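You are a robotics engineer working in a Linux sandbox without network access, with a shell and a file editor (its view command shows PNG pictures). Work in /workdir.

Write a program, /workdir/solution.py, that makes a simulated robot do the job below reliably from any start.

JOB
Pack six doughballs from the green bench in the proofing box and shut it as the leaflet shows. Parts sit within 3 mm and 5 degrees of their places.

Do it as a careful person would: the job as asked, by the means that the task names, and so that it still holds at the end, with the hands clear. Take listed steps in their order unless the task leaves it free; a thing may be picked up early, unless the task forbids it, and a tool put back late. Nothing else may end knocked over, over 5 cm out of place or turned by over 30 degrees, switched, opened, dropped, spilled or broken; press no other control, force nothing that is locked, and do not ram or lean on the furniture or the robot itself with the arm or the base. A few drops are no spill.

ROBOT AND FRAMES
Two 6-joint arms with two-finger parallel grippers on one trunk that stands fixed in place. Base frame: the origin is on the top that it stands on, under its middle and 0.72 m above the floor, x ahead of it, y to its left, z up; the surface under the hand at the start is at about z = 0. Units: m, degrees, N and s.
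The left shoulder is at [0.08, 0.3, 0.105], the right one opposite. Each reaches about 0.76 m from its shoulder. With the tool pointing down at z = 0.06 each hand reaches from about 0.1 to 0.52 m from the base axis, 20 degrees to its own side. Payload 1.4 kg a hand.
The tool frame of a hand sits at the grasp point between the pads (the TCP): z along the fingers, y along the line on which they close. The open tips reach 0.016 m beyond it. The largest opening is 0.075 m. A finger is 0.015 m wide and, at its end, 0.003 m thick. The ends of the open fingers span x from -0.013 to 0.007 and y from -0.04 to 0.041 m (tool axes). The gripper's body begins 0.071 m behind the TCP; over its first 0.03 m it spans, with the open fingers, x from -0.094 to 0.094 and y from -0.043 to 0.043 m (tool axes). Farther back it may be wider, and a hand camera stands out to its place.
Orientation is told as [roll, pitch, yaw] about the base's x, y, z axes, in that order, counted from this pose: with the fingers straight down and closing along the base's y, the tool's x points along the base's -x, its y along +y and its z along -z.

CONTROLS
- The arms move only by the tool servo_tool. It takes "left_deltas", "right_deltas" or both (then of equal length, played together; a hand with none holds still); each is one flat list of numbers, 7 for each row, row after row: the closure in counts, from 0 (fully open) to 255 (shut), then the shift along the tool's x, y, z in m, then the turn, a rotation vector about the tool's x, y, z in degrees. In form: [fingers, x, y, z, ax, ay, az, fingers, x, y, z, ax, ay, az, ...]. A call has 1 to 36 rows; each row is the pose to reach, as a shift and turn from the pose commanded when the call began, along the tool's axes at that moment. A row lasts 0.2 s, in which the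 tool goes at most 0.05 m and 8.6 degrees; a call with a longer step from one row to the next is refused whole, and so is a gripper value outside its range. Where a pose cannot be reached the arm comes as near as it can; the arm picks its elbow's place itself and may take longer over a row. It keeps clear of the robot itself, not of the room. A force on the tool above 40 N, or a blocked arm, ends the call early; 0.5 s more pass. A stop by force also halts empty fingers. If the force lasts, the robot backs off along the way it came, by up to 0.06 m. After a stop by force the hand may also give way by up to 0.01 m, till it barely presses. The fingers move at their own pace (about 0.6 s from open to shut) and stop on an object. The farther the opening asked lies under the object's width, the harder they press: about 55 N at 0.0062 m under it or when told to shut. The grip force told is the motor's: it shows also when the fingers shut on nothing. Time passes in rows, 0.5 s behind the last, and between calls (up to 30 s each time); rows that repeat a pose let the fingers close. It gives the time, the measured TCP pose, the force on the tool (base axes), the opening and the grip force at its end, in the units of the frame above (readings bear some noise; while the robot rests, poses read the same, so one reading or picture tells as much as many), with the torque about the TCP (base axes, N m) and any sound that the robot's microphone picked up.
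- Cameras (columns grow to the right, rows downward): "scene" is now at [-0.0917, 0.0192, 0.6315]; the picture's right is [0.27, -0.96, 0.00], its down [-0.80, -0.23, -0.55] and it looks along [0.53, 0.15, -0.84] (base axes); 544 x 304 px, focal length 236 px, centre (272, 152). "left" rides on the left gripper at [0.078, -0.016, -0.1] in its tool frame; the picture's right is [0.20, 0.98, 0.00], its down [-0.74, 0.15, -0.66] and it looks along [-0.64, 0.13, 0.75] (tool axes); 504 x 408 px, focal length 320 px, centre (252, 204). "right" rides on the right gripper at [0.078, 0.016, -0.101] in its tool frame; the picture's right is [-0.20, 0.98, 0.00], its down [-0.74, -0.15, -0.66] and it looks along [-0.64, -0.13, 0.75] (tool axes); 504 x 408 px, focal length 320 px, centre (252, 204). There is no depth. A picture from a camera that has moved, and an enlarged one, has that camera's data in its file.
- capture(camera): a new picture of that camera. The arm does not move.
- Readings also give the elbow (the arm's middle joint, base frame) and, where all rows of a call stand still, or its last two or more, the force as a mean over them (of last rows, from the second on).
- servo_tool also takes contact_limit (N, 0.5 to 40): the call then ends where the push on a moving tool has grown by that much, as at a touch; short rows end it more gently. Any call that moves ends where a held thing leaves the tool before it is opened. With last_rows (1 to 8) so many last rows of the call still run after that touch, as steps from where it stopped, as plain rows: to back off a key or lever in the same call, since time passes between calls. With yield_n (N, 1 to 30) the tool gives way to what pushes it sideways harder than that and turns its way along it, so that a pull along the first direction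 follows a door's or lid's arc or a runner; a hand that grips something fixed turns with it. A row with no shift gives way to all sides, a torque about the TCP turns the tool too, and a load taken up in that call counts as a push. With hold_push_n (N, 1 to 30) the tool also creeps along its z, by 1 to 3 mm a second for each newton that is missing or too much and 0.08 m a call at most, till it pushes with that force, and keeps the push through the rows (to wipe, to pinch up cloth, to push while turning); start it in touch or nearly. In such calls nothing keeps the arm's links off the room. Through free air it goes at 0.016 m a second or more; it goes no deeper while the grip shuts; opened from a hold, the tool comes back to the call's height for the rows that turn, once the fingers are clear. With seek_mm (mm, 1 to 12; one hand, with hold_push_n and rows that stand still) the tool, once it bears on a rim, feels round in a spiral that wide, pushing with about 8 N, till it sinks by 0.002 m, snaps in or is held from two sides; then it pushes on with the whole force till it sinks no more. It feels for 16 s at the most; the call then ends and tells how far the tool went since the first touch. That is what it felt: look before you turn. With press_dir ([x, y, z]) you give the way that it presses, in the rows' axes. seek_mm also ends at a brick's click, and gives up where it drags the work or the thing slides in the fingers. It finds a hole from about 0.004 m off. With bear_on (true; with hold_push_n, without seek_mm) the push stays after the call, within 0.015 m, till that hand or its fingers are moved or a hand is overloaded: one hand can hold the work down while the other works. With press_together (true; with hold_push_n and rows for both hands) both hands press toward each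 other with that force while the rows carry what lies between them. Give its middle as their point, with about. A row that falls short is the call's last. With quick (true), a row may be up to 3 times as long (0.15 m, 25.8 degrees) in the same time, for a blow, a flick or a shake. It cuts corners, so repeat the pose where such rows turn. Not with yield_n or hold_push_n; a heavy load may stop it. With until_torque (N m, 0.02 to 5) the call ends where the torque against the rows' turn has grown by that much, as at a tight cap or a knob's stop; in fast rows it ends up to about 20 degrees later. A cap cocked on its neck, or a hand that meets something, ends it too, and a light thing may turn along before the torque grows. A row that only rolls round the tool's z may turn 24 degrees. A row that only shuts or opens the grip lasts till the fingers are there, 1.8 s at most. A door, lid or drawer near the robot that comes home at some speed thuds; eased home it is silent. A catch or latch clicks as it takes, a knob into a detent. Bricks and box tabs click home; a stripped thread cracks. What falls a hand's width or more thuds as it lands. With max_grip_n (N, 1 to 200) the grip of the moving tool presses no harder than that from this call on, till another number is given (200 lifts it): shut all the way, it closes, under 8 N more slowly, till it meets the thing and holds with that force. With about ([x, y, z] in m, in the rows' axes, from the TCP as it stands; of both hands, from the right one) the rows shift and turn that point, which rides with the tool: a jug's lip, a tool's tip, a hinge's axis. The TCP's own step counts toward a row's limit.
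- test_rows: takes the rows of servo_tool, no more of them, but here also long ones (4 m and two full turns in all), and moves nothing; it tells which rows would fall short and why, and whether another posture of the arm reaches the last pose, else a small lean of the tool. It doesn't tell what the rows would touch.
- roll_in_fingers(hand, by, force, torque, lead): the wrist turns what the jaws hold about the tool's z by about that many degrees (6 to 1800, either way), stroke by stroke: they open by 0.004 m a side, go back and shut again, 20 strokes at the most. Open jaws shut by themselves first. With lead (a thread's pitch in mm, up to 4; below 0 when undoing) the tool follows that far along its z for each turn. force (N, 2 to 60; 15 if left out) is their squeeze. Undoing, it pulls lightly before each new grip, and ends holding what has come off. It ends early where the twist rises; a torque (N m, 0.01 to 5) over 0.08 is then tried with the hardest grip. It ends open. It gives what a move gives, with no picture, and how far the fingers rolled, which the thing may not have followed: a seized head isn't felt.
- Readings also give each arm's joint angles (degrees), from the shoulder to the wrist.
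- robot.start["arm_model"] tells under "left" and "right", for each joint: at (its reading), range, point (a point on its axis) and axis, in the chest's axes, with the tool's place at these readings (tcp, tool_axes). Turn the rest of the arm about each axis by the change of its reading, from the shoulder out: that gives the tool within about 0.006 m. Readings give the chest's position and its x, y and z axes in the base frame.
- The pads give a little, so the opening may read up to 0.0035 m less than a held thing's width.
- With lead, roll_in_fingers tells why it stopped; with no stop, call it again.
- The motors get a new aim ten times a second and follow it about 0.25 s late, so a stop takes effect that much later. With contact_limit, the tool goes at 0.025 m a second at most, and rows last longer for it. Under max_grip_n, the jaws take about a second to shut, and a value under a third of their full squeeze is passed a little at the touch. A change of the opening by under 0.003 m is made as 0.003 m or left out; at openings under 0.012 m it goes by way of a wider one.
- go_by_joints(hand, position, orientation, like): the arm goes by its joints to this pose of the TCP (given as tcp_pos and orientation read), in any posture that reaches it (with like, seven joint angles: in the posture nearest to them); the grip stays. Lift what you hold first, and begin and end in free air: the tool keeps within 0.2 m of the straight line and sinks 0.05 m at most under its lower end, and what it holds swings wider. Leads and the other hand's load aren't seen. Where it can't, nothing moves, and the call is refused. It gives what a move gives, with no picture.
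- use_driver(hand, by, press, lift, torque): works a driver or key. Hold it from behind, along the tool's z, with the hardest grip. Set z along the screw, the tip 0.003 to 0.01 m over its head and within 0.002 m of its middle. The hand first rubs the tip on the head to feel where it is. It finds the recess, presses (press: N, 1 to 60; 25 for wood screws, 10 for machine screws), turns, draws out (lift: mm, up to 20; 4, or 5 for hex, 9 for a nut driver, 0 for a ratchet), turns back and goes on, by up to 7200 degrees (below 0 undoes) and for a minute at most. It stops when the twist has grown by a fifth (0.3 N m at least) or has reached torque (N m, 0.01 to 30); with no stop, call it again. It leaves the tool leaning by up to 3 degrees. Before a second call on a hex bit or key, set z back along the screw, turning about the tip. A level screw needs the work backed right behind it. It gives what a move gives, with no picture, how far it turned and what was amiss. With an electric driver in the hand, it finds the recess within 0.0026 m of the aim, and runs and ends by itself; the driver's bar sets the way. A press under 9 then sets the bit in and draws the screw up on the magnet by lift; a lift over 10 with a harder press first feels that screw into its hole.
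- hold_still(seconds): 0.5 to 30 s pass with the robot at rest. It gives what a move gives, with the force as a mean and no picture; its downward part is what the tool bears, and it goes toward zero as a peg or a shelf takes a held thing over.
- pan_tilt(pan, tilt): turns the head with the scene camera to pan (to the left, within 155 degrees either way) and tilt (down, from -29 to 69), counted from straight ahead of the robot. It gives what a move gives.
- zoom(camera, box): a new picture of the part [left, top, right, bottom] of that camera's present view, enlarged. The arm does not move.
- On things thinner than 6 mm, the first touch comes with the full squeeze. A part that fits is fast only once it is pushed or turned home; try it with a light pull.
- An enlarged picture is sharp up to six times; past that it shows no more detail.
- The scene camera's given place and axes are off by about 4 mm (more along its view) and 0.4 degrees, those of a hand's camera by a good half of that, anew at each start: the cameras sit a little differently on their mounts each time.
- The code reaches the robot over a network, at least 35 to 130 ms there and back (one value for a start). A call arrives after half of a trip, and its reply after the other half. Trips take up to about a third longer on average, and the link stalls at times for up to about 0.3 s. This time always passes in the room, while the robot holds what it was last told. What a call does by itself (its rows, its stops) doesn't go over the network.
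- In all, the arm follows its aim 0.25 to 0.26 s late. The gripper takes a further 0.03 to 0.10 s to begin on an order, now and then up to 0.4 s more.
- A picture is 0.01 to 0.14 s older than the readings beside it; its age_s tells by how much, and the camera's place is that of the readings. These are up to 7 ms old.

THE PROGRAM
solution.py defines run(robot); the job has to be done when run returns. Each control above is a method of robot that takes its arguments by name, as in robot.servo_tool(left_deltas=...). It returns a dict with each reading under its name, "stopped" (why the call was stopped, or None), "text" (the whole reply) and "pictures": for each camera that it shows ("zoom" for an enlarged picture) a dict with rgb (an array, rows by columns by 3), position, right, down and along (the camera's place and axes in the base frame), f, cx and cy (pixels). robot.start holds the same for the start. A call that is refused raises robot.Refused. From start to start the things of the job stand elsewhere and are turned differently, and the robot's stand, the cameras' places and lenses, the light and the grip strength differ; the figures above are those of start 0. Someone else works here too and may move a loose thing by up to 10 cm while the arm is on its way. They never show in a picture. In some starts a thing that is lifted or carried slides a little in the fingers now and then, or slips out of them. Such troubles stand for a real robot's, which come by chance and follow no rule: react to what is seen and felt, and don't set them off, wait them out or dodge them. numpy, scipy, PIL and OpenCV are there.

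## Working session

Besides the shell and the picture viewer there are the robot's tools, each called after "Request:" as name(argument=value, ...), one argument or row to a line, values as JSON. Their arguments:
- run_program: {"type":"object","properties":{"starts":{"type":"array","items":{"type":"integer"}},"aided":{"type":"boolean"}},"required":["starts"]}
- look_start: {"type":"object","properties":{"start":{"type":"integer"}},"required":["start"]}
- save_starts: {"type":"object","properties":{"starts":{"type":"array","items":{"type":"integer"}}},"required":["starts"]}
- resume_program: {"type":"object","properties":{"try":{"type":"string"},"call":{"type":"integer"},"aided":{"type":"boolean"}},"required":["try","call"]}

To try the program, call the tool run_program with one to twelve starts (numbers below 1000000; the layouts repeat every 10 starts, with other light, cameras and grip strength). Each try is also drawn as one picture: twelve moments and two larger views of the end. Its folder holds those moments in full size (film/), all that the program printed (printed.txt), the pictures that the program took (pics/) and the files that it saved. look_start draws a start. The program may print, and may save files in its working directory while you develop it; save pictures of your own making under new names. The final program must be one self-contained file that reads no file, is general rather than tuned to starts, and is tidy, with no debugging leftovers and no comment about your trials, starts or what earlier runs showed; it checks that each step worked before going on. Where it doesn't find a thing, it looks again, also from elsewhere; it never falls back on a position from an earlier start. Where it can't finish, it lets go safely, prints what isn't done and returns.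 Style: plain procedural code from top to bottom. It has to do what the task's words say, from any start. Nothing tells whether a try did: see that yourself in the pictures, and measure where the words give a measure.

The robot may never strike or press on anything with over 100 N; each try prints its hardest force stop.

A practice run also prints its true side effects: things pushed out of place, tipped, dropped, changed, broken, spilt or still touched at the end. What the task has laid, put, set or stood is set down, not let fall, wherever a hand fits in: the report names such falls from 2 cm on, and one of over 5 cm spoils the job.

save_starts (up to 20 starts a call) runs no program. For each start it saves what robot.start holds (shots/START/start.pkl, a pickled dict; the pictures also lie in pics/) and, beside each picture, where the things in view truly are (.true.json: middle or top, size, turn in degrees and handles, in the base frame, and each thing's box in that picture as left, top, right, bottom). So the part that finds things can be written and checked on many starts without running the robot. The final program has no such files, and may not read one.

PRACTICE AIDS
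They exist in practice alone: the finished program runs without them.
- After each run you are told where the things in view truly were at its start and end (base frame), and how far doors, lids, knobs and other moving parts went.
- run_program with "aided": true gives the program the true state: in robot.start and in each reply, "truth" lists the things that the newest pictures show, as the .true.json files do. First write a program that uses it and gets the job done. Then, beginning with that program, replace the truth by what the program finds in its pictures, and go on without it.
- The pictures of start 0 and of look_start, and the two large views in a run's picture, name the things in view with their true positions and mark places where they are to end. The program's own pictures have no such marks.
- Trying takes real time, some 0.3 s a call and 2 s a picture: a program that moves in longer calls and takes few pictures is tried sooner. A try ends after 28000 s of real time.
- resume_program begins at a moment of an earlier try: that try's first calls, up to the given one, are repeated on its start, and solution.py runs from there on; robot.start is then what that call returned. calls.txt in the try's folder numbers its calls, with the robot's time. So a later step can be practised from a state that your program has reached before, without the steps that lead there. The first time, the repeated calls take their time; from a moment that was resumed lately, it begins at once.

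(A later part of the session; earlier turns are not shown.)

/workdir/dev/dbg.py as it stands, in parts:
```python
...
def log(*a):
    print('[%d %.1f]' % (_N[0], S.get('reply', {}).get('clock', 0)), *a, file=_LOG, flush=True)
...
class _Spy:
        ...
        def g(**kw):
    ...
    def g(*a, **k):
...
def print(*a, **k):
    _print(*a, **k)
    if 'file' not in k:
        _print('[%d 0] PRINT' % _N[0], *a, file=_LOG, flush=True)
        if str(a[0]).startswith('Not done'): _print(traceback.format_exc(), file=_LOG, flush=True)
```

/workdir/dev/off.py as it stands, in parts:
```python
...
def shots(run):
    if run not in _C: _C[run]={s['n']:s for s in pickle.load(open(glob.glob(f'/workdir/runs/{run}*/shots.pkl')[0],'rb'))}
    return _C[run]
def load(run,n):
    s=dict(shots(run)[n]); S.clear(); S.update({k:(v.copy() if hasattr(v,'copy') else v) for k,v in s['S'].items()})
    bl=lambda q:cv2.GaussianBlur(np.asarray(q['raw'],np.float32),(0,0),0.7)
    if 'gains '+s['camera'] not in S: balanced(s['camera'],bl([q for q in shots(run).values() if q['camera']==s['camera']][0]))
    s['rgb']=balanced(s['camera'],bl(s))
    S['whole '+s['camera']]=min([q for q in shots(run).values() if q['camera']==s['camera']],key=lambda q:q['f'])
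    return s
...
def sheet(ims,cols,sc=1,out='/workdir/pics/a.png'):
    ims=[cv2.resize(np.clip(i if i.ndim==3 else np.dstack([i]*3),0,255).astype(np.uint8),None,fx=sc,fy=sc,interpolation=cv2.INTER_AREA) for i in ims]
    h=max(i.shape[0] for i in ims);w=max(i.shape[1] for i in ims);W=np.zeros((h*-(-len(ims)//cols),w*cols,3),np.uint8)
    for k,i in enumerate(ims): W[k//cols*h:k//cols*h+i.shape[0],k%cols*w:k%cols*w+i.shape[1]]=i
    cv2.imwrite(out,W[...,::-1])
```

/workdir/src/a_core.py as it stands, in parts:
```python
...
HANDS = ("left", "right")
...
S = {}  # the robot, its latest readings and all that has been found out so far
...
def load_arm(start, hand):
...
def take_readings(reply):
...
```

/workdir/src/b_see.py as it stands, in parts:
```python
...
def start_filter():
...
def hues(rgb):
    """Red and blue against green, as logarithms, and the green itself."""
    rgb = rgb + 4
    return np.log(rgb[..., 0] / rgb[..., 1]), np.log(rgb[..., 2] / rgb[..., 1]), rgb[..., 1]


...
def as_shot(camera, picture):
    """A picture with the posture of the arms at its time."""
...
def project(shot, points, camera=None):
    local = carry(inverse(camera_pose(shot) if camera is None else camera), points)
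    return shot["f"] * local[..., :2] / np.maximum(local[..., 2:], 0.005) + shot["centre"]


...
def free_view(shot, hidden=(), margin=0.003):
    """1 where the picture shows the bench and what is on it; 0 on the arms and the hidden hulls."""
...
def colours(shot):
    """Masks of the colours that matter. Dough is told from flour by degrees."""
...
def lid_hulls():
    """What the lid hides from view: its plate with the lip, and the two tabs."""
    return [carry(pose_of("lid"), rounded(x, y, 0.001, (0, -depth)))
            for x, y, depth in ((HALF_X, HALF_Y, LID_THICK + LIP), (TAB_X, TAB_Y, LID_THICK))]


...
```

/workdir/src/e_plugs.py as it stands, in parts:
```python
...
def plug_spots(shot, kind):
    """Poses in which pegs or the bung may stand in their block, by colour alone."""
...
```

```bash
cd /workdir; cat > dev/t30.py <<'E'
exec(open('/workdir/dev/off.py').read())
sh=shots('029_start26'); ns=[n for n,s in sh.items() if s['camera']=='scene' and s['f']<300]
print(ns)
s=load('029_start26',ns[-1])
free=free_view(s,lid_hulls())
m=colours(s)
x0,x1,y0,y1=180,340,170,300
cr=lambda a:cv2.resize(np.float32(a[y0:y1,x0:x1]),None,fx=4,fy=4,interpolation=cv2.INTER_NEAREST)
sheet([cr(s['rgb']),cr(255*free),cr(255*m['peg']),cr(255*m['bung'])],2)
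print(plug_spots(s,'peg'), project(s,[(.184,.211,.036)]))
u,v=project(s,[(.184,.211,.036)])[0].astype(int)
r,b,l=hues(s['rgb']); print(r[v-6:v+6,u-6:u+6].round(2)); print(b[v-6:v+6,u-6:u+6].round(2)); print(l[v-6:v+6,u-6:u+6].round(0))
E
python3 dev/t30.py
```

```text
[4, 121, 180, 215, 230, 245, 260, 275, 290, 305]
[] [[233.1379 178.4465]]
[[-0.1   0.03  0.12  0.16  0.17  0.14  0.07 -0.03 -0.12 -0.18 -0.22 -0.23]
 [ 0.02  0.13  0.22  0.28  0.28  0.24  0.21  0.17  0.06 -0.06 -0.15 -0.2 ]
 [ 0.12  0.21  0.29  0.3   0.28  0.25  0.24  0.23  0.21  0.12  0.   -0.1 ]
 [ 0.18  0.26  0.31  0.27  0.25  0.25  0.24  0.23  0.23  0.23  0.14  0.05]
 [ 0.23  0.3   0.3   0.25  0.25  0.26  0.25  0.24  0.24  0.28  0.23  0.16]
 [ 0.27  0.31  0.28  0.25  0.25  0.26  0.25  0.25  0.26  0.33  0.3   0.24]
 [ 0.29  0.32  0.29  0.25  0.24  0.25  0.25  0.26  0.32  0.38  0.33  0.27]
 [ 0.28  0.32  0.33  0.26  0.24  0.26  0.26  0.31  0.41  0.41  0.32  0.28]
 [ 0.25  0.3   0.36  0.31  0.32  0.36  0.37  0.4   0.43  0.39  0.3   0.27]
 [ 0.21  0.27  0.34  0.34  0.37  0.42  0.42  0.39  0.38  0.33  0.27  0.25]
 [ 0.21  0.23  0.29  0.34  0.38  0.4   0.39  0.35  0.32  0.28  0.25  0.24]
 [ 0.14  0.21  0.24  0.28  0.3   0.32  0.31  0.28  0.27  0.26  0.24  0.24]]
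[[-0.18 -0.21 -0.23 -0.25 -0.28 -0.29 -0.28 -0.22 -0.15 -0.13 -0.12 -0.11]
 [-0.22 -0.25 -0.31 -0.39 -0.42 -0.38 -0.37 -0.37 -0.28 -0.19 -0.14 -0.12]
 [-0.24 -0.3  -0.42 -0.46 -0.46 -0.44 -0.43 -0.42 -0.4  -0.32 -0.21 -0.16]
 [-0.27 -0.37 -0.48 -0.45 -0.47 -0.49 -0.47 -0.43 -0.41 -0.39 -0.27 -0.2 ]
 [-0.32 -0.45 -0.5  -0.48 -0.53 -0.56 -0.54 -0.48 -0.44 -0.47 -0.34 -0.24]
 [-0.37 -0.48 -0.49 -0.5  -0.56 -0.59 -0.57 -0.52 -0.48 -0.57 -0.42 -0.29]
 [-0.39 -0.5  -0.52 -0.5  -0.55 -0.57 -0.56 -0.55 -0.61 -0.65 -0.44 -0.33]
 [-0.37 -0.49 -0.6  -0.51 -0.54 -0.59 -0.59 -0.66 -0.86 -0.7  -0.43 -0.34]
 [-0.31 -0.41 -0.59 -0.57 -0.66 -0.82 -0.84 -0.83 -0.81 -0.59 -0.39 -0.33]
 [-0.26 -0.32 -0.46 -0.51 -0.62 -0.81 -0.81 -0.67 -0.57 -0.44 -0.34 -0.32]
 [-0.29 -0.27 -0.34 -0.44 -0.52 -0.58 -0.55 -0.48 -0.41 -0.35 -0.31 -0.31]
 [-0.4  -0.33 -0.29 -0.32 -0.34 -0.35 -0.35 -0.32 -0.31 -0.3  -0.3  -0.3 ]]
[[ 87.  92. 110. 114. 101.  89.  79.  74.  75.  76.  74.  77.]
 [ 93. 106. 108. 106. 109. 119. 110.  86.  74.  73.  74.  77.]
 [111. 113. 108. 121. 143. 159. 153. 128.  95.  76.  74.  75.]
 [124. 115. 119. 155. 175. 179. 179. 172. 137.  97.  88.  81.]
 [119. 114. 134. 172. 179. 177. 178. 182. 161. 109.  99.  98.]
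 [111. 115. 148. 177. 177. 175. 177. 182. 160. 104.  94. 100.]
 [105. 108. 139. 176. 182. 181. 183. 174. 133.  93.  92.  98.]
 [104.  99. 111. 163. 179. 174. 171. 145.  98.  83.  91.  99.]
 [108.  97.  95. 128. 136. 123. 119. 108.  89.  84.  94. 101.]
 [106.  99.  90. 106. 108.  95.  94.  97.  91.  91. 100. 106.]
 [ 75.  89.  85.  83.  83.  81.  83.  88.  91.  96. 104. 112.]
 [ 43.  55.  69.  75.  78.  78.  83.  92.  97. 102. 110. 117.]]
```

View /workdir/pics/a.png

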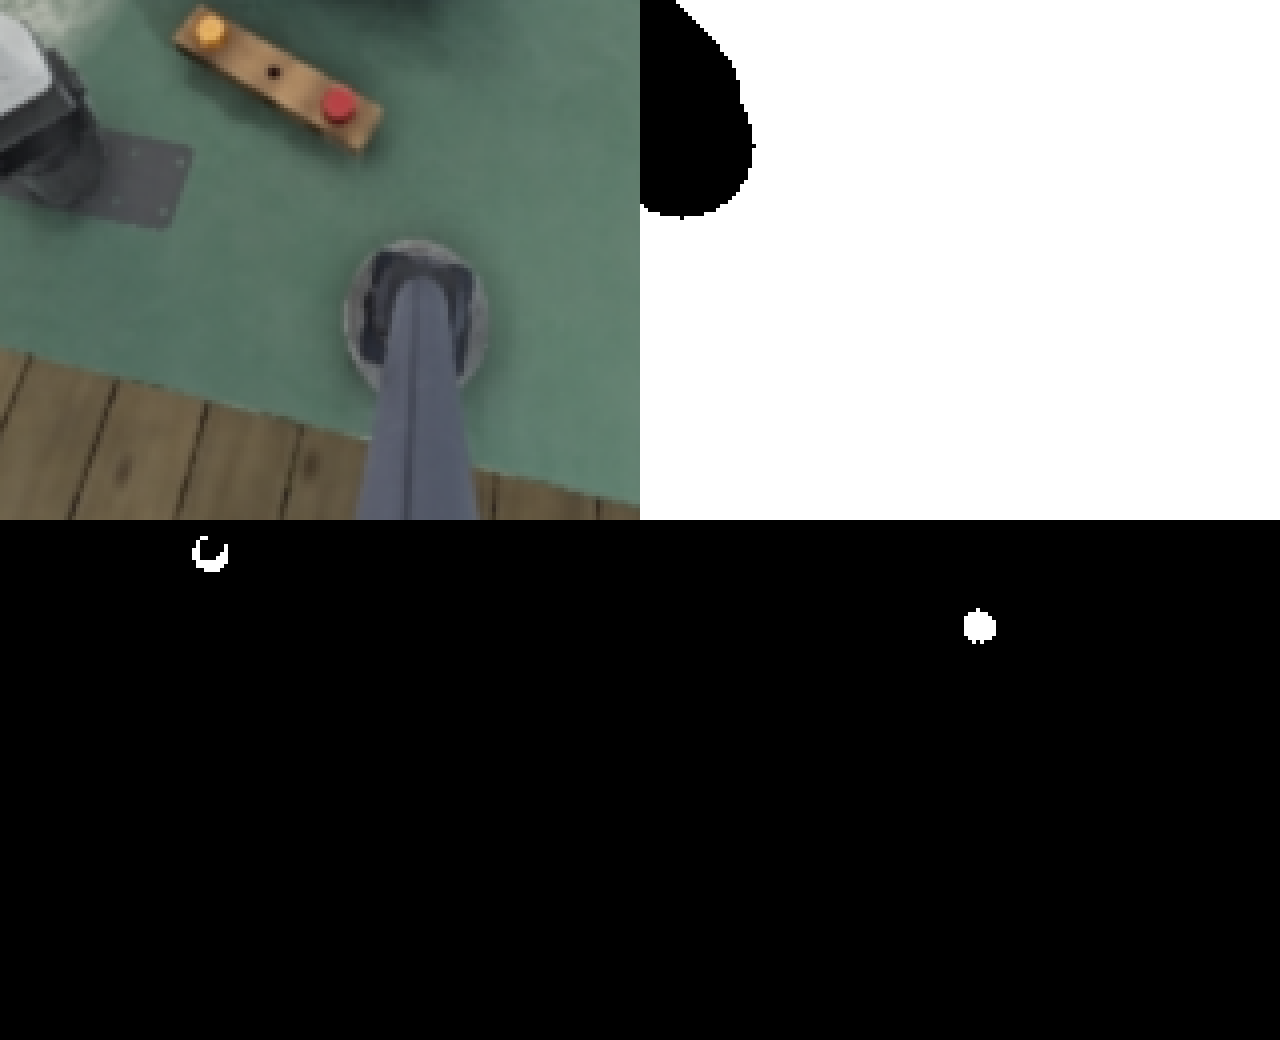

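```bash
cd /workdir; ls shots | tr '\n' ' '; ls shots/3 shots/3/pics; python3 -c "
import json
d=json.load(open('shots/3/pics/000_scene.true.json'))
print(json.dumps(d)[:2500])"; ls dev; cat dev/t17.py
```

```text
0 1 10 11 12 13 14 15 16 17 18 19 2 3 4 5 6 7 8 9 shots/3:
pics
start.pkl

shots/3/pics:
000_left.json
000_left.png
000_left.true.json
000_right.json
000_right.png
000_right.true.json
000_scene.json
000_scene.png
000_scene.true.json
{"time_s": 0.0, "things": [{"name": "doughball", "centre": [0.209, 0.512, 0.028], "corners": [[0.187, 0.48, 0.028], [0.231, 0.48, 0.029], [0.217, 0.551, 0.021], [0.188, 0.54, 0.03]], "top_z": 0.058, "box": [120, 156, 147, 178]}, {"name": "proofing box", "top": [0.404, 0.157, 0.004], "size": [0.294, 0.224], "yaw": -91.0}, {"name": "doughball", "centre": [0.209, 0.399, 0.028], "corners": [[0.199, 0.36, 0.02], [0.24, 0.388, 0.027], [0.219, 0.438, 0.02], [0.179, 0.408, 0.028]], "top_z": 0.057, "box": [178, 166, 183, 178]}, {"name": "doughball", "centre": [0.209, 0.624, 0.028], "corners": [[0.22, 0.585, 0.021], [0.228, 0.654, 0.03], [0.185, 0.654, 0.027], [0.189, 0.591, 0.027]], "top_z": 0.057, "box": [87, 150, 117, 172]}, {"name": "doughball", "centre": [0.307, 0.624, 0.028], "corners": [[0.301, 0.584, 0.021], [0.337, 0.608, 0.019], [0.313, 0.664, 0.02], [0.277, 0.639, 0.021]], "top_z": 0.058, "box": [107, 127, 134, 147]}, {"name": "doughball", "centre": [0.307, 0.398, 0.028], "corners": [[0.313, 0.358, 0.021], [0.338, 0.405, 0.029], [0.301, 0.438, 0.02], [0.276, 0.39, 0.028]], "top_z": 0.058, "box": [175, 137, 195, 158]}, {"name": "proofing box", "centre": [0.404, 0.157, 0.045], "size": [0.3, 0.298, 0.09], "yaw": -91.0, "tilt": 0, "foot_top_z": [0.0, 0.09], "box": [202, 92, 311, 177]}, {"name": "proofing box lid", "centre": [0.375, -0.169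, 0.019], "size": [0.3, 0.298, 0.038], "yaw": -91.0, "tilt": 0, "foot_top_z": [0.0, 0.038], "box": [306, 126, 411, 207]}, {"name": "vent bung", "centre": [0.146, 0.035, 0.029], "size": [0.028, 0.028, 0.023], "yaw": 170.0, "tilt": 0, "foot_top_z": [0.017, 0.04], "box": [277, 209, 288, 221]}, {"name": "locking peg", "centre": [0.169, 0.163, 0.027], "size": [0.023, 0.023, 0.035], "yaw": 170.0, "tilt": 0, "foot_top_z": [0.009, 0.044], "box": [234, 193, 243, 203]}, {"name": "locking peg", "centre": [0.158, 0.099, 0.027], "size": [0.023, 0.023, 0.035], "yaw": 170.0, "tilt": 0, "foot_top_z": [0.009, 0.044], "box": [256, 201, 264, 211]}, {"name": "proofing leaflet", "centre": [0.56, 0.536, 0.133], "size": [0.42, 0.193, 0.265], "yaw": -89.0, "tilt": 0, "foot_top_z": [0.0, 0.265], "box": [101, 18, 228, 120]}, {"name": "red towel", "centre": [0.299, -0.548, 0.022], "corners": [[0.342, -0.659, 0.014], [0.4, -0.512, 0.008], [0.185, -0.447, 0.006], [0.256, -0.653, 0.026]], "top_z": 0.06, "own_corners": [[0.256, -0.653, 0.026], [0.387, -0.613, 0.003], [0.309, -0.586, 0.06], [0.2, -0.44, 0.003]], "lies_open": 0.19, "box": [458, 174, 544, 249
V.pkl
base.py
build.sh
dbg.py
fit.py
kin.py
lg.sh
mont.py
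off.py
t1.py
t10.py
t11.py
t12.py
t13.py
t14.py
t15.py
t16.py
t17.py
t2.py
t20.py
t21.py
t22.py
t23.py
t24.py
t25.py
t26.py
t3.py
t30.py
t4.py
t5.py
t6.py
t7.py
t8.py
t9.py
vis.py
x1.py
x2.py
x3.py
x4.py
exec(open('dev/off.py').read())
for k in range(10):
    st=pickle.load(open(f'shots/{k}/start.pkl','rb'));S.clear()
    T=[x for x in json.load(open(f'shots/{k}/pics/000_scene.true.json'))['things'] if 'centre' in x]
    for h in HANDS: load_arm(st,h)
    start_filter();take_readings(st)
    b=[t for t in T if t['name']=='proofing box'][0]
    for dxy in ((0.005,0),(0.06,0.03)):
        suppose('lid',level((b['centre'][0]+dxy[0],b['centre'][1]+dxy[1],.095),b['yaw']+90),spread(1,1)); S['fitted']=[]
        plugs=[('peg' if 'peg' in t['name'] else 'bung',frame((*t['centre'][:2],.026))) for t in T if t['name'] in('locking peg','vent bung')]
        out=[];t0=time.time()
        for kind,seat in (('peg',np.array([HOLE_X,0,0])),('peg',np.array([-HOLE_X,0,0])),('bung',VENT)):
            try:
                p,hold,a,c=plug_plan(kind,seat,plugs); plugs=[q for q in plugs if q[1] is not p]; S['fitted'].append((kind,seat))
                out.append('(%.2f %.2f) lean %d yaw %d>%d'%(*p[:2,3],round(180-tilt_of(hold)),a,c))
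            except Trouble as e: out.append('FAIL')
        print(k,np.round(pose_of('lid')[:2,3],3),' | '.join(out),'%.0fs'%(time.time()-t0))
```

Request:
save_starts(
  starts=[1000,1001,1002,1003,1004,1005,1006,1007,1008,1009,1010,1011,1012,1013,1014,1015,1016,1017,1018,1019],
)

```text
shots/1000: start.pkl, pics/000_scene.true.json, pics/000_right.true.json, pics/000_left.true.json
shots/1001: start.pkl, pics/000_scene.true.json, pics/000_right.true.json, pics/000_left.true.json
shots/1002: start.pkl, pics/000_scene.true.json, pics/000_right.true.json, pics/000_left.true.json
shots/1003: start.pkl, pics/000_scene.true.json, pics/000_right.true.json, pics/000_left.true.json
shots/1004: start.pkl, pics/000_scene.true.json, pics/000_right.true.json, pics/000_left.true.json
shots/1005: start.pkl, pics/000_scene.true.json, pics/000_right.true.json, pics/000_left.true.json
shots/1006: start.pkl, pics/000_scene.true.json, pics/000_right.true.json, pics/000_left.true.json
shots/1007: start.pkl, pics/000_scene.true.json, pics/000_right.true.json, pics/000_left.true.json
shots/1008: start.pkl, pics/000_scene.true.json, pics/000_right.true.json, pics/000_left.true.json
shots/1009: start.pkl, pics/000_scene.true.json, pics/000_right.true.json, pics/000_left.true.json
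shots/1010: start.pkl, pics/000_scene.true.json, pics/000_right.true.json, pics/000_left.true.json
shots/1011: start.pkl, pics/000_scene.true.json, pics/000_right.true.json, pics/000_left.true.json
shots/1012: start.pkl, pics/000_scene.true.json, pics/000_right.true.json, pics/000_left.true.json
shots/1013: start.pkl, pics/000_scene.true.json, pics/000_right.true.json, pics/000_left.true.json
shots/1014: start.pkl, pics/000_scene.true.json, pics/000_right.true.json, pics/000_left.true.json
shots/1015: start.pkl, pics/000_scene.true.json, pics/000_right.true.json, pics/000_left.true.json
shots/1016: start.pkl, pics/000_scene.true.json, pics/000_right.true.json, pics/000_left.true.json
shots/1017: start.pkl, pics/000_scene.true.json, pics/000_right.true.json, pics/000_left.true.json
shots/1018: start.pkl, pics/000_scene.true.json, pics/000_right.true.json, pics/000_left.true.json
shots/1019: start.pkl, pics/000_scene.true.json, pics/000_right.true.json, pics/000_left.true.json
```

Request:
save_starts(
  starts=[1020,1021,1022,1023,1024,1025,1026,1027,1028,1029,1030,1031,1032,1033,1034,1035,1036,1037,1038,1039],
)

```text
shots/1020: start.pkl, pics/000_scene.true.json, pics/000_right.true.json, pics/000_left.true.json
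shots/1021: start.pkl, pics/000_scene.true.json, pics/000_right.true.json, pics/000_left.true.json
shots/1022: start.pkl, pics/000_scene.true.json, pics/000_right.true.json, pics/000_left.true.json
shots/1023: start.pkl, pics/000_scene.true.json, pics/000_right.true.json, pics/000_left.true.json
shots/1024: start.pkl, pics/000_scene.true.json, pics/000_right.true.json, pics/000_left.true.json
shots/1025: start.pkl, pics/000_scene.true.json, pics/000_right.true.json, pics/000_left.true.json
shots/1026: start.pkl, pics/000_scene.true.json, pics/000_right.true.json, pics/000_left.true.json
shots/1027: start.pkl, pics/000_scene.true.json, pics/000_right.true.json, pics/000_left.true.json
shots/1028: start.pkl, pics/000_scene.true.json, pics/000_right.true.json, pics/000_left.true.json
shots/1029: start.pkl, pics/000_scene.true.json, pics/000_right.true.json, pics/000_left.true.json
shots/1030: start.pkl, pics/000_scene.true.json, pics/000_right.true.json, pics/000_left.true.json
shots/1031: start.pkl, pics/000_scene.true.json, pics/000_right.true.json, pics/000_left.true.json
shots/1032: start.pkl, pics/000_scene.true.json, pics/000_right.true.json, pics/000_left.true.json
shots/1033: start.pkl, pics/000_scene.true.json, pics/000_right.true.json, pics/000_left.true.json
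shots/1034: start.pkl, pics/000_scene.true.json, pics/000_right.true.json, pics/000_left.true.json
shots/1035: start.pkl, pics/000_scene.true.json, pics/000_right.true.json, pics/000_left.true.json
shots/1036: start.pkl, pics/000_scene.true.json, pics/000_right.true.json, pics/000_left.true.json
shots/1037: start.pkl, pics/000_scene.true.json, pics/000_right.true.json, pics/000_left.true.json
shots/1038: start.pkl, pics/000_scene.true.json, pics/000_right.true.json, pics/000_left.true.json
shots/1039: start.pkl, pics/000_scene.true.json, pics/000_right.true.json, pics/000_left.true.json
```

Request:
save_starts(
  starts=[1040,1041,1042,1043,1044,1045,1046,1047,1048,1049,1050,1051,1052,1053,1054,1055,1056,1057,1058,1059],
)

```text
shots/1040: start.pkl, pics/000_scene.true.json, pics/000_right.true.json, pics/000_left.true.json
shots/1041: start.pkl, pics/000_scene.true.json, pics/000_right.true.json, pics/000_left.true.json
shots/1042: start.pkl, pics/000_scene.true.json, pics/000_right.true.json, pics/000_left.true.json
shots/1043: start.pkl, pics/000_scene.true.json, pics/000_right.true.json, pics/000_left.true.json
shots/1044: start.pkl, pics/000_scene.true.json, pics/000_right.true.json, pics/000_left.true.json
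shots/1045: start.pkl, pics/000_scene.true.json, pics/000_right.true.json, pics/000_left.true.json
shots/1046: start.pkl, pics/000_scene.true.json, pics/000_right.true.json, pics/000_left.true.json
shots/1047: start.pkl, pics/000_scene.true.json, pics/000_right.true.json, pics/000_left.true.json
shots/1048: start.pkl, pics/000_scene.true.json, pics/000_right.true.json, pics/000_left.true.json
shots/1049: start.pkl, pics/000_scene.true.json, pics/000_right.true.json, pics/000_left.true.json
shots/1050: start.pkl, pics/000_scene.true.json, pics/000_right.true.json, pics/000_left.true.json
shots/1051: start.pkl, pics/000_scene.true.json, pics/000_right.true.json, pics/000_left.true.json
shots/1052: start.pkl, pics/000_scene.true.json, pics/000_right.true.json, pics/000_left.true.json
shots/1053: start.pkl, pics/000_scene.true.json, pics/000_right.true.json, pics/000_left.true.json
shots/1054: start.pkl, pics/000_scene.true.json, pics/000_right.true.json, pics/000_left.true.json
shots/1055: start.pkl, pics/000_scene.true.json, pics/000_right.true.json, pics/000_left.true.json
shots/1056: start.pkl, pics/000_scene.true.json, pics/000_right.true.json, pics/000_left.true.json
shots/1057: start.pkl, pics/000_scene.true.json, pics/000_right.true.json, pics/000_left.true.json
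shots/1058: start.pkl, pics/000_scene.true.json, pics/000_right.true.json, pics/000_left.true.json
shots/1059: start.pkl, pics/000_scene.true.json, pics/000_right.true.json, pics/000_left.true.json
```

```bash
cd /workdir; cat > dev/st.py <<'E'
exec(open('/workdir/dev/off.py').read())
import os
STARTS=sorted(int(d) for d in os.listdir('/workdir/shots'))
def start(k):
    st=pickle.load(open(f'/workdir/shots/{k}/start.pkl','rb'));S.clear()
    S.update(loose=[],packed=[],fitted=[])
    T=[x for x in json.load(open(f'/workdir/shots/{k}/pics/000_scene.true.json'))['things'] if 'centre' in x]
    for h in HANDS: load_arm(st,h)
    start_filter();take_readings(st)
    sh={c:as_shot(c,st['pictures'][c]) for c in ('scene','left','right')}
    for c in sh: S['whole '+c]=sh[c]
    return sh,T
E
cat > dev/t31.py <<'E'
exec(open('/workdir/dev/st.py').read())
ims=[];R={}
for k in STARTS:
    sh,T=start(k); s=sh['scene']
    r,b,l=hues(s['rgb'])
    P=[t for t in T if t['name']=='locking peg']; B=[t for t in T if t['name']=='vent bung']
    if len(P)<2 or not B: print(k,'missing',len(P),len(B)); continue
    def val(p,agg):
        u,v=project(s,[p])[0].astype(int); return [float(agg(x[v-1:v+2,u-1:u+2])) for x in (r,b,l)]
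    for t in P: R.setdefault('peg',[]).append(val((*t['centre'][:2],.04),np.median))
    R.setdefault('bung',[]).append(val((*B[0]['centre'][:2],.037),np.median))
    c=np.array([t['centre'][:2] for t in P+B]); c=c[np.argsort(c[:,1])]
    for m in ((c[0]+c[1])/2,(c[2]+c[1])/2): R.setdefault('block',[]).append(val((*m,.026),np.median))
    u,v=project(s,[(*c[1],.03)])[0].astype(int)
    ims.append(cv2.resize(s['rgb'][v-22:v+22,u-36:u+36],None,fx=2,fy=2))
for n,v in R.items(): print(n,np.percentile(v,[0,3,10,50,90,97,100],axis=0).T.round(2))
sheet(ims,9)
E
python3 dev/t31.py
```

```text
peg [[  0.03   0.27   0.35   0.4    0.44   0.46   0.49]
 [ -0.88  -0.83  -0.76  -0.67  -0.56  -0.51  -0.41]
 [ 91.18 109.7  121.59 140.21 160.45 168.61 253.66]]
bung [[  0.64   0.77   0.85   0.92   0.97   0.99   1.03]
 [ -0.03  -0.01   0.01   0.05   0.06   0.07   0.17]
 [ 57.95  58.88  61.24  68.16  79.63  84.17 136.91]]
block [[  0.05   0.21   0.23   0.24   0.26   0.26   0.27]
 [ -0.36  -0.34  -0.33  -0.3   -0.27  -0.26  -0.15]
 [ 97.28 101.37 105.26 117.43 134.64 142.91 238.91]]
```

View /workdir/pics/a.png

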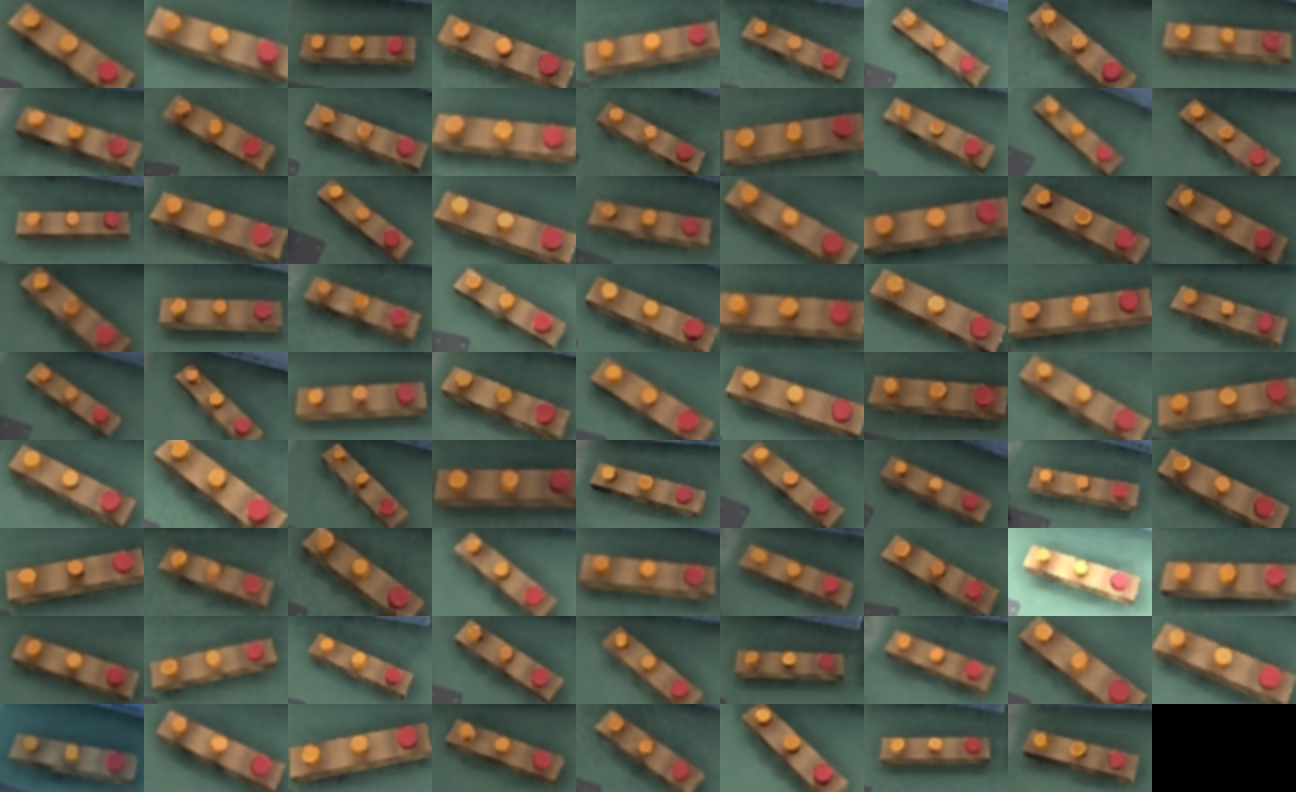

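```bash
cd /workdir; cat > dev/t32.py <<'E'
exec(open('/workdir/dev/st.py').read())
ims=[]
for k in (1041,1052,1000):
    st=pickle.load(open(f'/workdir/shots/{k}/start.pkl','rb'))
    ims+=[np.array(st['pictures'][c]['rgb']) for c in ('scene','left','right')]
sheet(ims,3,0.85)
for c in ('scene','left','right'):
  G=[]
  for k in STARTS:
    sh,T=start(k); g=S.get('gains '+c); 
    G.append([k,*(np.log(g[[0,2]]) if g is not None else (9,9)),np.median(sh[c]['rgb'][...,1]),(sh[c]['rgb'].max(2)>250).mean()])
  G=np.array(G); print(c); print(np.percentile(G[:,1:],[0,2,5,25,50,75,95,98,100],axis=0).T.round(2)); print(G[np.abs(G[:,1:3]).max(1)>0.07].round(2))
E
python3 dev/t32.py
```

```text
scene
[[ -0.07  -0.05  -0.04   0.     0.02   0.04   0.08   0.11   9.  ]
 [ -0.12  -0.11  -0.09  -0.06  -0.05  -0.02   0.02   0.04   9.  ]
 [ 87.66  89.46  91.19  99.57 104.59 113.28 123.56 125.69 199.07]
 [  0.     0.     0.     0.     0.     0.     0.01   0.01   0.24]]
[[   4.      0.06   -0.09  114.47    0.  ]
 [   7.      0.03   -0.08  109.2     0.  ]
 [  17.      0.05   -0.08  100.69    0.  ]
 [  18.      0.01   -0.09  100.92    0.  ]
 [  19.      0.09   -0.07  109.69    0.  ]
 [1004.      0.12   -0.11   97.2     0.  ]
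 [1008.      0.04   -0.09  104.8     0.  ]
 [1011.      0.01   -0.07  101.32    0.  ]
 [1014.      0.07   -0.05  103.26    0.  ]
 [1020.      0.11   -0.09  109.38    0.  ]
 [1028.      0.04   -0.09   94.55    0.  ]
 [1033.      0.06   -0.08   96.33    0.  ]
 [1045.      0.04   -0.08  114.47    0.  ]
 [1049.      0.05   -0.08  115.51    0.01]
 [1050.      0.07   -0.11  113.8     0.  ]
 [1052.      9.      9.     98.2     0.  ]
 [1053.      0.08   -0.12  112.42    0.  ]
 [1056.      0.04   -0.08  100.47    0.  ]]
left
[[ -0.11  -0.06  -0.04  -0.01   0.01   0.03   0.06   0.07   0.08]
 [ -0.12  -0.11  -0.1   -0.08  -0.05  -0.03   0.01   0.01   0.02]
 [ 78.67  83.77  86.47  93.31  99.91 109.06 122.23 127.37 130.23]
 [  0.     0.     0.     0.     0.     0.     0.     0.     0.01]]
[[   7.      0.04   -0.12  102.2     0.  ]
 [   8.      0.02   -0.09   87.83    0.  ]
 [  11.      0.04   -0.08   94.84    0.  ]
 [  19.      0.03   -0.08  108.46    0.  ]
 [1004.      0.07   -0.12   91.61    0.  ]
 [1005.      0.03   -0.1    94.37    0.  ]
 [1011.      0.06   -0.11   92.47    0.  ]
 [1014.      0.04   -0.08   86.52    0.  ]
 [1015.      0.01   -0.09  101.61    0.  ]
 [1021.     -0.     -0.08  114.37    0.  ]
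 [1024.      0.02   -0.08  108.01    0.  ]
 [1028.      0.03   -0.09   88.63    0.  ]
 [1032.      0.02   -0.08   94.49    0.  ]
 [1033.      0.06   -0.09   92.36    0.  ]
 [1041.      0.03   -0.08   96.3     0.  ]
 [1042.      0.02   -0.07   98.8     0.  ]
 [1044.      0.08   -0.09  106.67    0.  ]
 [1045.      0.04   -0.08   98.39    0.  ]
 [1046.     -0.     -0.08   96.28    0.  ]
 [1049.      0.06   -0.1    94.15    0.  ]
 [1051.     -0.     -0.08  122.69    0.01]
 [1052.      0.02   -0.09   95.92    0.  ]
 [1053.     -0.11   -0.03  101.96    0.  ]
 [1055.      0.07   -0.1   109.45    0.  ]
 [1056.      0.01   -0.08   92.05    0.  ]
 [1058.      0.08   -0.11  104.18    0.  ]]
right
[[ -0.1   -0.09  -0.03  -0.     0.02   0.04   0.07   0.08   0.12]
 [ -0.13  -0.12  -0.1   -0.07  -0.06  -0.03   0.     0.01   0.03]
 [ 85.97  87.01  90.88  98.63 106.42 114.88 127.29 133.01 135.76]
 [  0.     0.     0.     0.     0.     0.     0.     0.     0.  ]]
[[   7.      0.04   -0.1   112.37    0.  ]
 [   8.      0.07   -0.1   112.41    0.  ]
 [  17.      0.     -0.08  106.4     0.  ]
 [  18.      0.03   -0.08   96.36    0.  ]
 [1004.      0.06   -0.08  106.45    0.  ]
 [1005.      0.06   -0.08   98.51    0.  ]
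 [1010.     -0.09    0.03  120.51    0.  ]
 [1020.      0.06   -0.08  114.9     0.  ]
 [1021.      0.04   -0.09  123.      0.  ]
 [1024.      0.07   -0.09  104.01    0.  ]
 [1026.     -0.09    0.01  123.26    0.  ]
 [1028.      0.1    -0.11   99.35    0.  ]
 [1029.      0.02   -0.08  132.33    0.  ]
 [1030.     -0.1    -0.01  103.16    0.  ]
 [1032.      0.07   -0.09  109.89    0.  ]
 [1033.      0.06   -0.1   102.37    0.  ]
 [1045.      0.02   -0.07  108.88    0.  ]
 [1046.      0.06   -0.08  108.02    0.  ]
 [1049.      0.07   -0.1   109.38    0.  ]
 [1050.      0.12   -0.13  129.64    0.  ]
 [1053.      0.05   -0.13  114.5     0.  ]
 [1054.      0.03   -0.09  114.83    0.  ]
 [1055.      0.05   -0.09  102.3     0.  ]]
```

View /workdir/pics/a.png

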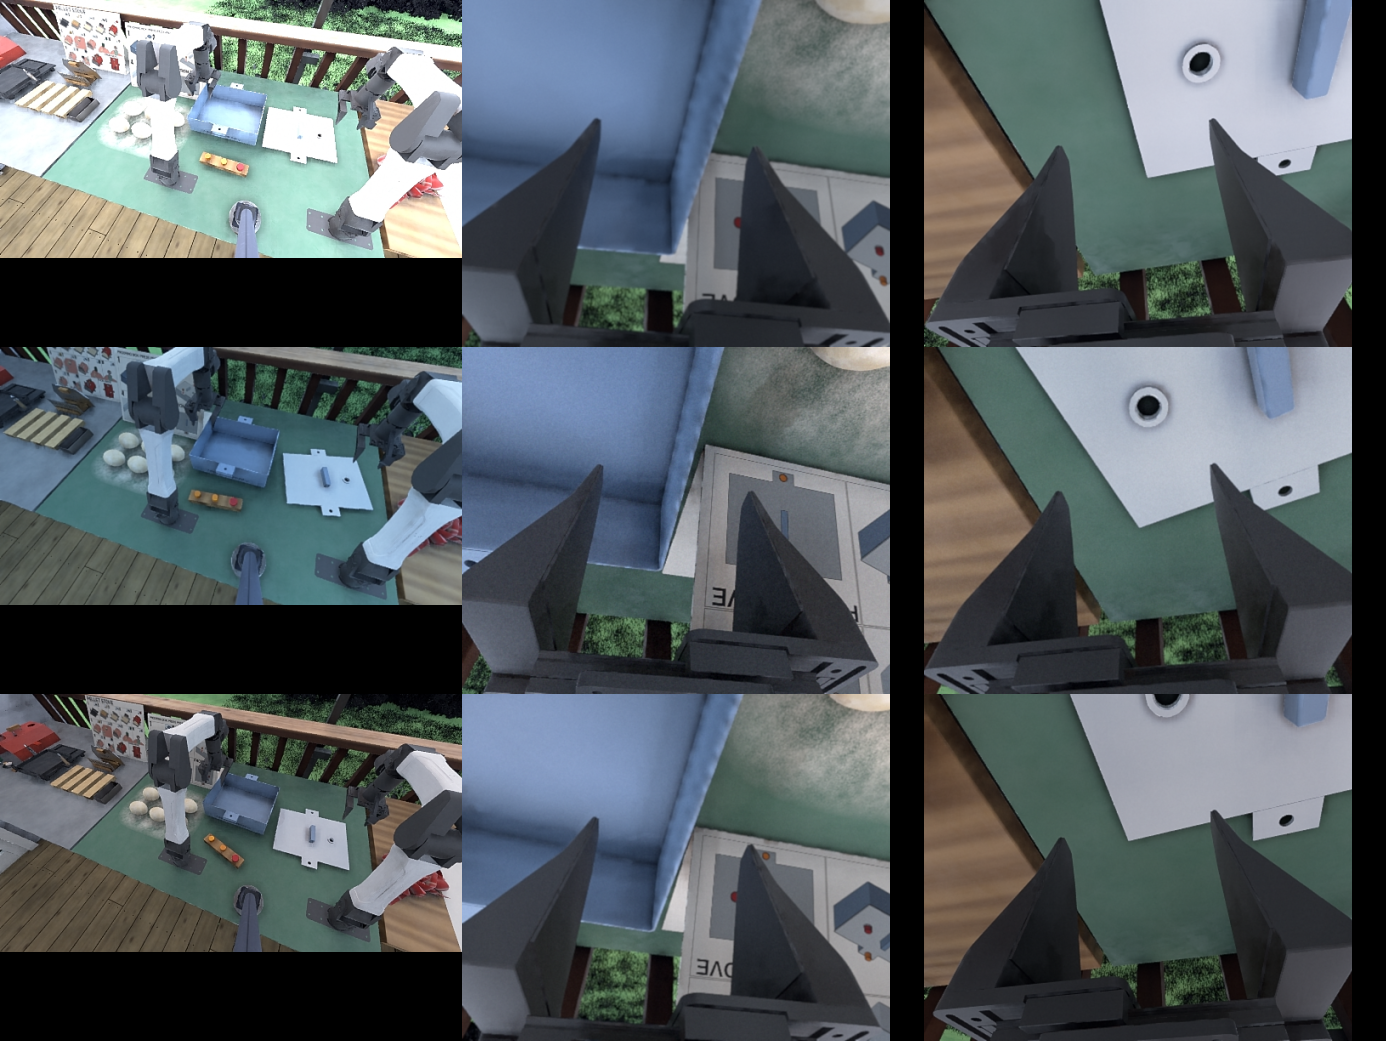

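Request:
save_starts(
  starts=[1060,1061,1062,1063,1064,1065,1066,1067,1068,1069,1070,1071,1072,1073,1074,1075,1076,1077,1078,1079],
)

```text
shots/1060: start.pkl, pics/000_scene.true.json, pics/000_right.true.json, pics/000_left.true.json
shots/1061: start.pkl, pics/000_scene.true.json, pics/000_right.true.json, pics/000_left.true.json
shots/1062: start.pkl, pics/000_scene.true.json, pics/000_right.true.json, pics/000_left.true.json
shots/1063: start.pkl, pics/000_scene.true.json, pics/000_right.true.json, pics/000_left.true.json
shots/1064: start.pkl, pics/000_scene.true.json, pics/000_right.true.json, pics/000_left.true.json
shots/1065: start.pkl, pics/000_scene.true.json, pics/000_right.true.json, pics/000_left.true.json
shots/1066: start.pkl, pics/000_scene.true.json, pics/000_right.true.json, pics/000_left.true.json
shots/1067: start.pkl, pics/000_scene.true.json, pics/000_right.true.json, pics/000_left.true.json
shots/1068: start.pkl, pics/000_scene.true.json, pics/000_right.true.json, pics/000_left.true.json
shots/1069: start.pkl, pics/000_scene.true.json, pics/000_right.true.json, pics/000_left.true.json
shots/1070: start.pkl, pics/000_scene.true.json, pics/000_right.true.json, pics/000_left.true.json
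shots/1071: start.pkl, pics/000_scene.true.json, pics/000_right.true.json, pics/000_left.true.json
shots/1072: start.pkl, pics/000_scene.true.json, pics/000_right.true.json, pics/000_left.true.json
shots/1073: start.pkl, pics/000_scene.true.json, pics/000_right.true.json, pics/000_left.true.json
shots/1074: start.pkl, pics/000_scene.true.json, pics/000_right.true.json, pics/000_left.true.json
shots/1075: start.pkl, pics/000_scene.true.json, pics/000_right.true.json, pics/000_left.true.json
shots/1076: start.pkl, pics/000_scene.true.json, pics/000_right.true.json, pics/000_left.true.json
shots/1077: start.pkl, pics/000_scene.true.json, pics/000_right.true.json, pics/000_left.true.json
shots/1078: start.pkl, pics/000_scene.true.json, pics/000_right.true.json, pics/000_left.true.json
shots/1079: start.pkl, pics/000_scene.true.json, pics/000_right.true.json, pics/000_left.true.json
```

Request:
save_starts(
  starts=[1080,1081,1082,1083,1084,1085,1086,1087,1088,1089,1090,1091,1092,1093,1094,1095,1096,1097,1098,1099],
)

```text
shots/1080: start.pkl, pics/000_scene.true.json, pics/000_right.true.json, pics/000_left.true.json
shots/1081: start.pkl, pics/000_scene.true.json, pics/000_right.true.json, pics/000_left.true.json
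shots/1082: start.pkl, pics/000_scene.true.json, pics/000_right.true.json, pics/000_left.true.json
shots/1083: start.pkl, pics/000_scene.true.json, pics/000_right.true.json, pics/000_left.true.json
shots/1084: start.pkl, pics/000_scene.true.json, pics/000_right.true.json, pics/000_left.true.json
shots/1085: start.pkl, pics/000_scene.true.json, pics/000_right.true.json, pics/000_left.true.json
shots/1086: start.pkl, pics/000_scene.true.json, pics/000_right.true.json, pics/000_left.true.json
shots/1087: start.pkl, pics/000_scene.true.json, pics/000_right.true.json, pics/000_left.true.json
shots/1088: start.pkl, pics/000_scene.true.json, pics/000_right.true.json, pics/000_left.true.json
shots/1089: start.pkl, pics/000_scene.true.json, pics/000_right.true.json, pics/000_left.true.json
shots/1090: start.pkl, pics/000_scene.true.json, pics/000_right.true.json, pics/000_left.true.json
shots/1091: start.pkl, pics/000_scene.true.json, pics/000_right.true.json, pics/000_left.true.json
shots/1092: start.pkl, pics/000_scene.true.json, pics/000_right.true.json, pics/000_left.true.json
shots/1093: start.pkl, pics/000_scene.true.json, pics/000_right.true.json, pics/000_left.true.json
shots/1094: start.pkl, pics/000_scene.true.json, pics/000_right.true.json, pics/000_left.true.json
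shots/1095: start.pkl, pics/000_scene.true.json, pics/000_right.true.json, pics/000_left.true.json
shots/1096: start.pkl, pics/000_scene.true.json, pics/000_right.true.json, pics/000_left.true.json
shots/1097: start.pkl, pics/000_scene.true.json, pics/000_right.true.json, pics/000_left.true.json
shots/1098: start.pkl, pics/000_scene.true.json, pics/000_right.true.json, pics/000_left.true.json
shots/1099: start.pkl, pics/000_scene.true.json, pics/000_right.true.json, pics/000_left.true.json
```

Request:
save_starts(
  starts=[1100,1101,1102,1103,1104,1105,1106,1107,1108,1109,1110,1111,1112,1113,1114,1115,1116,1117,1118,1119],
)

```text
shots/1100: start.pkl, pics/000_scene.true.json, pics/000_right.true.json, pics/000_left.true.json
shots/1101: start.pkl, pics/000_scene.true.json, pics/000_right.true.json, pics/000_left.true.json
shots/1102: start.pkl, pics/000_scene.true.json, pics/000_right.true.json, pics/000_left.true.json
shots/1103: start.pkl, pics/000_scene.true.json, pics/000_right.true.json, pics/000_left.true.json
shots/1104: start.pkl, pics/000_scene.true.json, pics/000_right.true.json, pics/000_left.true.json
shots/1105: start.pkl, pics/000_scene.true.json, pics/000_right.true.json, pics/000_left.true.json
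shots/1106: start.pkl, pics/000_scene.true.json, pics/000_right.true.json, pics/000_left.true.json
shots/1107: start.pkl, pics/000_scene.true.json, pics/000_right.true.json, pics/000_left.true.json
shots/1108: start.pkl, pics/000_scene.true.json, pics/000_right.true.json, pics/000_left.true.json
shots/1109: start.pkl, pics/000_scene.true.json, pics/000_right.true.json, pics/000_left.true.json
shots/1110: start.pkl, pics/000_scene.true.json, pics/000_right.true.json, pics/000_left.true.json
shots/1111: start.pkl, pics/000_scene.true.json, pics/000_right.true.json, pics/000_left.true.json
shots/1112: start.pkl, pics/000_scene.true.json, pics/000_right.true.json, pics/000_left.true.json
shots/1113: start.pkl, pics/000_scene.true.json, pics/000_right.true.json, pics/000_left.true.json
shots/1114: start.pkl, pics/000_scene.true.json, pics/000_right.true.json, pics/000_left.true.json
shots/1115: start.pkl, pics/000_scene.true.json, pics/000_right.true.json, pics/000_left.true.json
shots/1116: start.pkl, pics/000_scene.true.json, pics/000_right.true.json, pics/000_left.true.json
shots/1117: start.pkl, pics/000_scene.true.json, pics/000_right.true.json, pics/000_left.true.json
shots/1118: start.pkl, pics/000_scene.true.json, pics/000_right.true.json, pics/000_left.true.json
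shots/1119: start.pkl, pics/000_scene.true.json, pics/000_right.true.json, pics/000_left.true.json
```

Request:
save_starts(
  starts=[1120,1121,1122,1123,1124,1125,1126,1127,1128,1129,1130,1131,1132,1133,1134,1135,1136,1137,1138,1139],
)

```text
shots/1120: start.pkl, pics/000_scene.true.json, pics/000_right.true.json, pics/000_left.true.json
shots/1121: start.pkl, pics/000_scene.true.json, pics/000_right.true.json, pics/000_left.true.json
shots/1122: start.pkl, pics/000_scene.true.json, pics/000_right.true.json, pics/000_left.true.json
shots/1123: start.pkl, pics/000_scene.true.json, pics/000_right.true.json, pics/000_left.true.json
shots/1124: start.pkl, pics/000_scene.true.json, pics/000_right.true.json, pics/000_left.true.json
shots/1125: start.pkl, pics/000_scene.true.json, pics/000_right.true.json, pics/000_left.true.json
shots/1126: start.pkl, pics/000_scene.true.json, pics/000_right.true.json, pics/000_left.true.json
shots/1127: start.pkl, pics/000_scene.true.json, pics/000_right.true.json, pics/000_left.true.json
shots/1128: start.pkl, pics/000_scene.true.json, pics/000_right.true.json, pics/000_left.true.json
shots/1129: start.pkl, pics/000_scene.true.json, pics/000_right.true.json, pics/000_left.true.json
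shots/1130: start.pkl, pics/000_scene.true.json, pics/000_right.true.json, pics/000_left.true.json
shots/1131: start.pkl, pics/000_scene.true.json, pics/000_right.true.json, pics/000_left.true.json
shots/1132: start.pkl, pics/000_scene.true.json, pics/000_right.true.json, pics/000_left.true.json
shots/1133: start.pkl, pics/000_scene.true.json, pics/000_right.true.json, pics/000_left.true.json
shots/1134: start.pkl, pics/000_scene.true.json, pics/000_right.true.json, pics/000_left.true.json
shots/1135: start.pkl, pics/000_scene.true.json, pics/000_right.true.json, pics/000_left.true.json
shots/1136: start.pkl, pics/000_scene.true.json, pics/000_right.true.json, pics/000_left.true.json
shots/1137: start.pkl, pics/000_scene.true.json, pics/000_right.true.json, pics/000_left.true.json
shots/1138: start.pkl, pics/000_scene.true.json, pics/000_right.true.json, pics/000_left.true.json
shots/1139: start.pkl, pics/000_scene.true.json, pics/000_right.true.json, pics/000_left.true.json
```

Request:
save_starts(
  starts=[1140,1141,1142,1143,1144,1145,1146,1147,1148,1149,1150,1151,1152,1153,1154,1155,1156,1157,1158,1159],
)

```text
shots/1140: start.pkl, pics/000_scene.true.json, pics/000_right.true.json, pics/000_left.true.json
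shots/1141: start.pkl, pics/000_scene.true.json, pics/000_right.true.json, pics/000_left.true.json
shots/1142: start.pkl, pics/000_scene.true.json, pics/000_right.true.json, pics/000_left.true.json
shots/1143: start.pkl, pics/000_scene.true.json, pics/000_right.true.json, pics/000_left.true.json
shots/1144: start.pkl, pics/000_scene.true.json, pics/000_right.true.json, pics/000_left.true.json
shots/1145: start.pkl, pics/000_scene.true.json, pics/000_right.true.json, pics/000_left.true.json
shots/1146: start.pkl, pics/000_scene.true.json, pics/000_right.true.json, pics/000_left.true.json
shots/1147: start.pkl, pics/000_scene.true.json, pics/000_right.true.json, pics/000_left.true.json
shots/1148: start.pkl, pics/000_scene.true.json, pics/000_right.true.json, pics/000_left.true.json
shots/1149: start.pkl, pics/000_scene.true.json, pics/000_right.true.json, pics/000_left.true.json
shots/1150: start.pkl, pics/000_scene.true.json, pics/000_right.true.json, pics/000_left.true.json
shots/1151: start.pkl, pics/000_scene.true.json, pics/000_right.true.json, pics/000_left.true.json
shots/1152: start.pkl, pics/000_scene.true.json, pics/000_right.true.json, pics/000_left.true.json
shots/1153: start.pkl, pics/000_scene.true.json, pics/000_right.true.json, pics/000_left.true.json
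shots/1154: start.pkl, pics/000_scene.true.json, pics/000_right.true.json, pics/000_left.true.json
shots/1155: start.pkl, pics/000_scene.true.json, pics/000_right.true.json, pics/000_left.true.json
shots/1156: start.pkl, pics/000_scene.true.json, pics/000_right.true.json, pics/000_left.true.json
shots/1157: start.pkl, pics/000_scene.true.json, pics/000_right.true.json, pics/000_left.true.json
shots/1158: start.pkl, pics/000_scene.true.json, pics/000_right.true.json, pics/000_left.true.json
shots/1159: start.pkl, pics/000_scene.true.json, pics/000_right.true.json, pics/000_left.true.json
```

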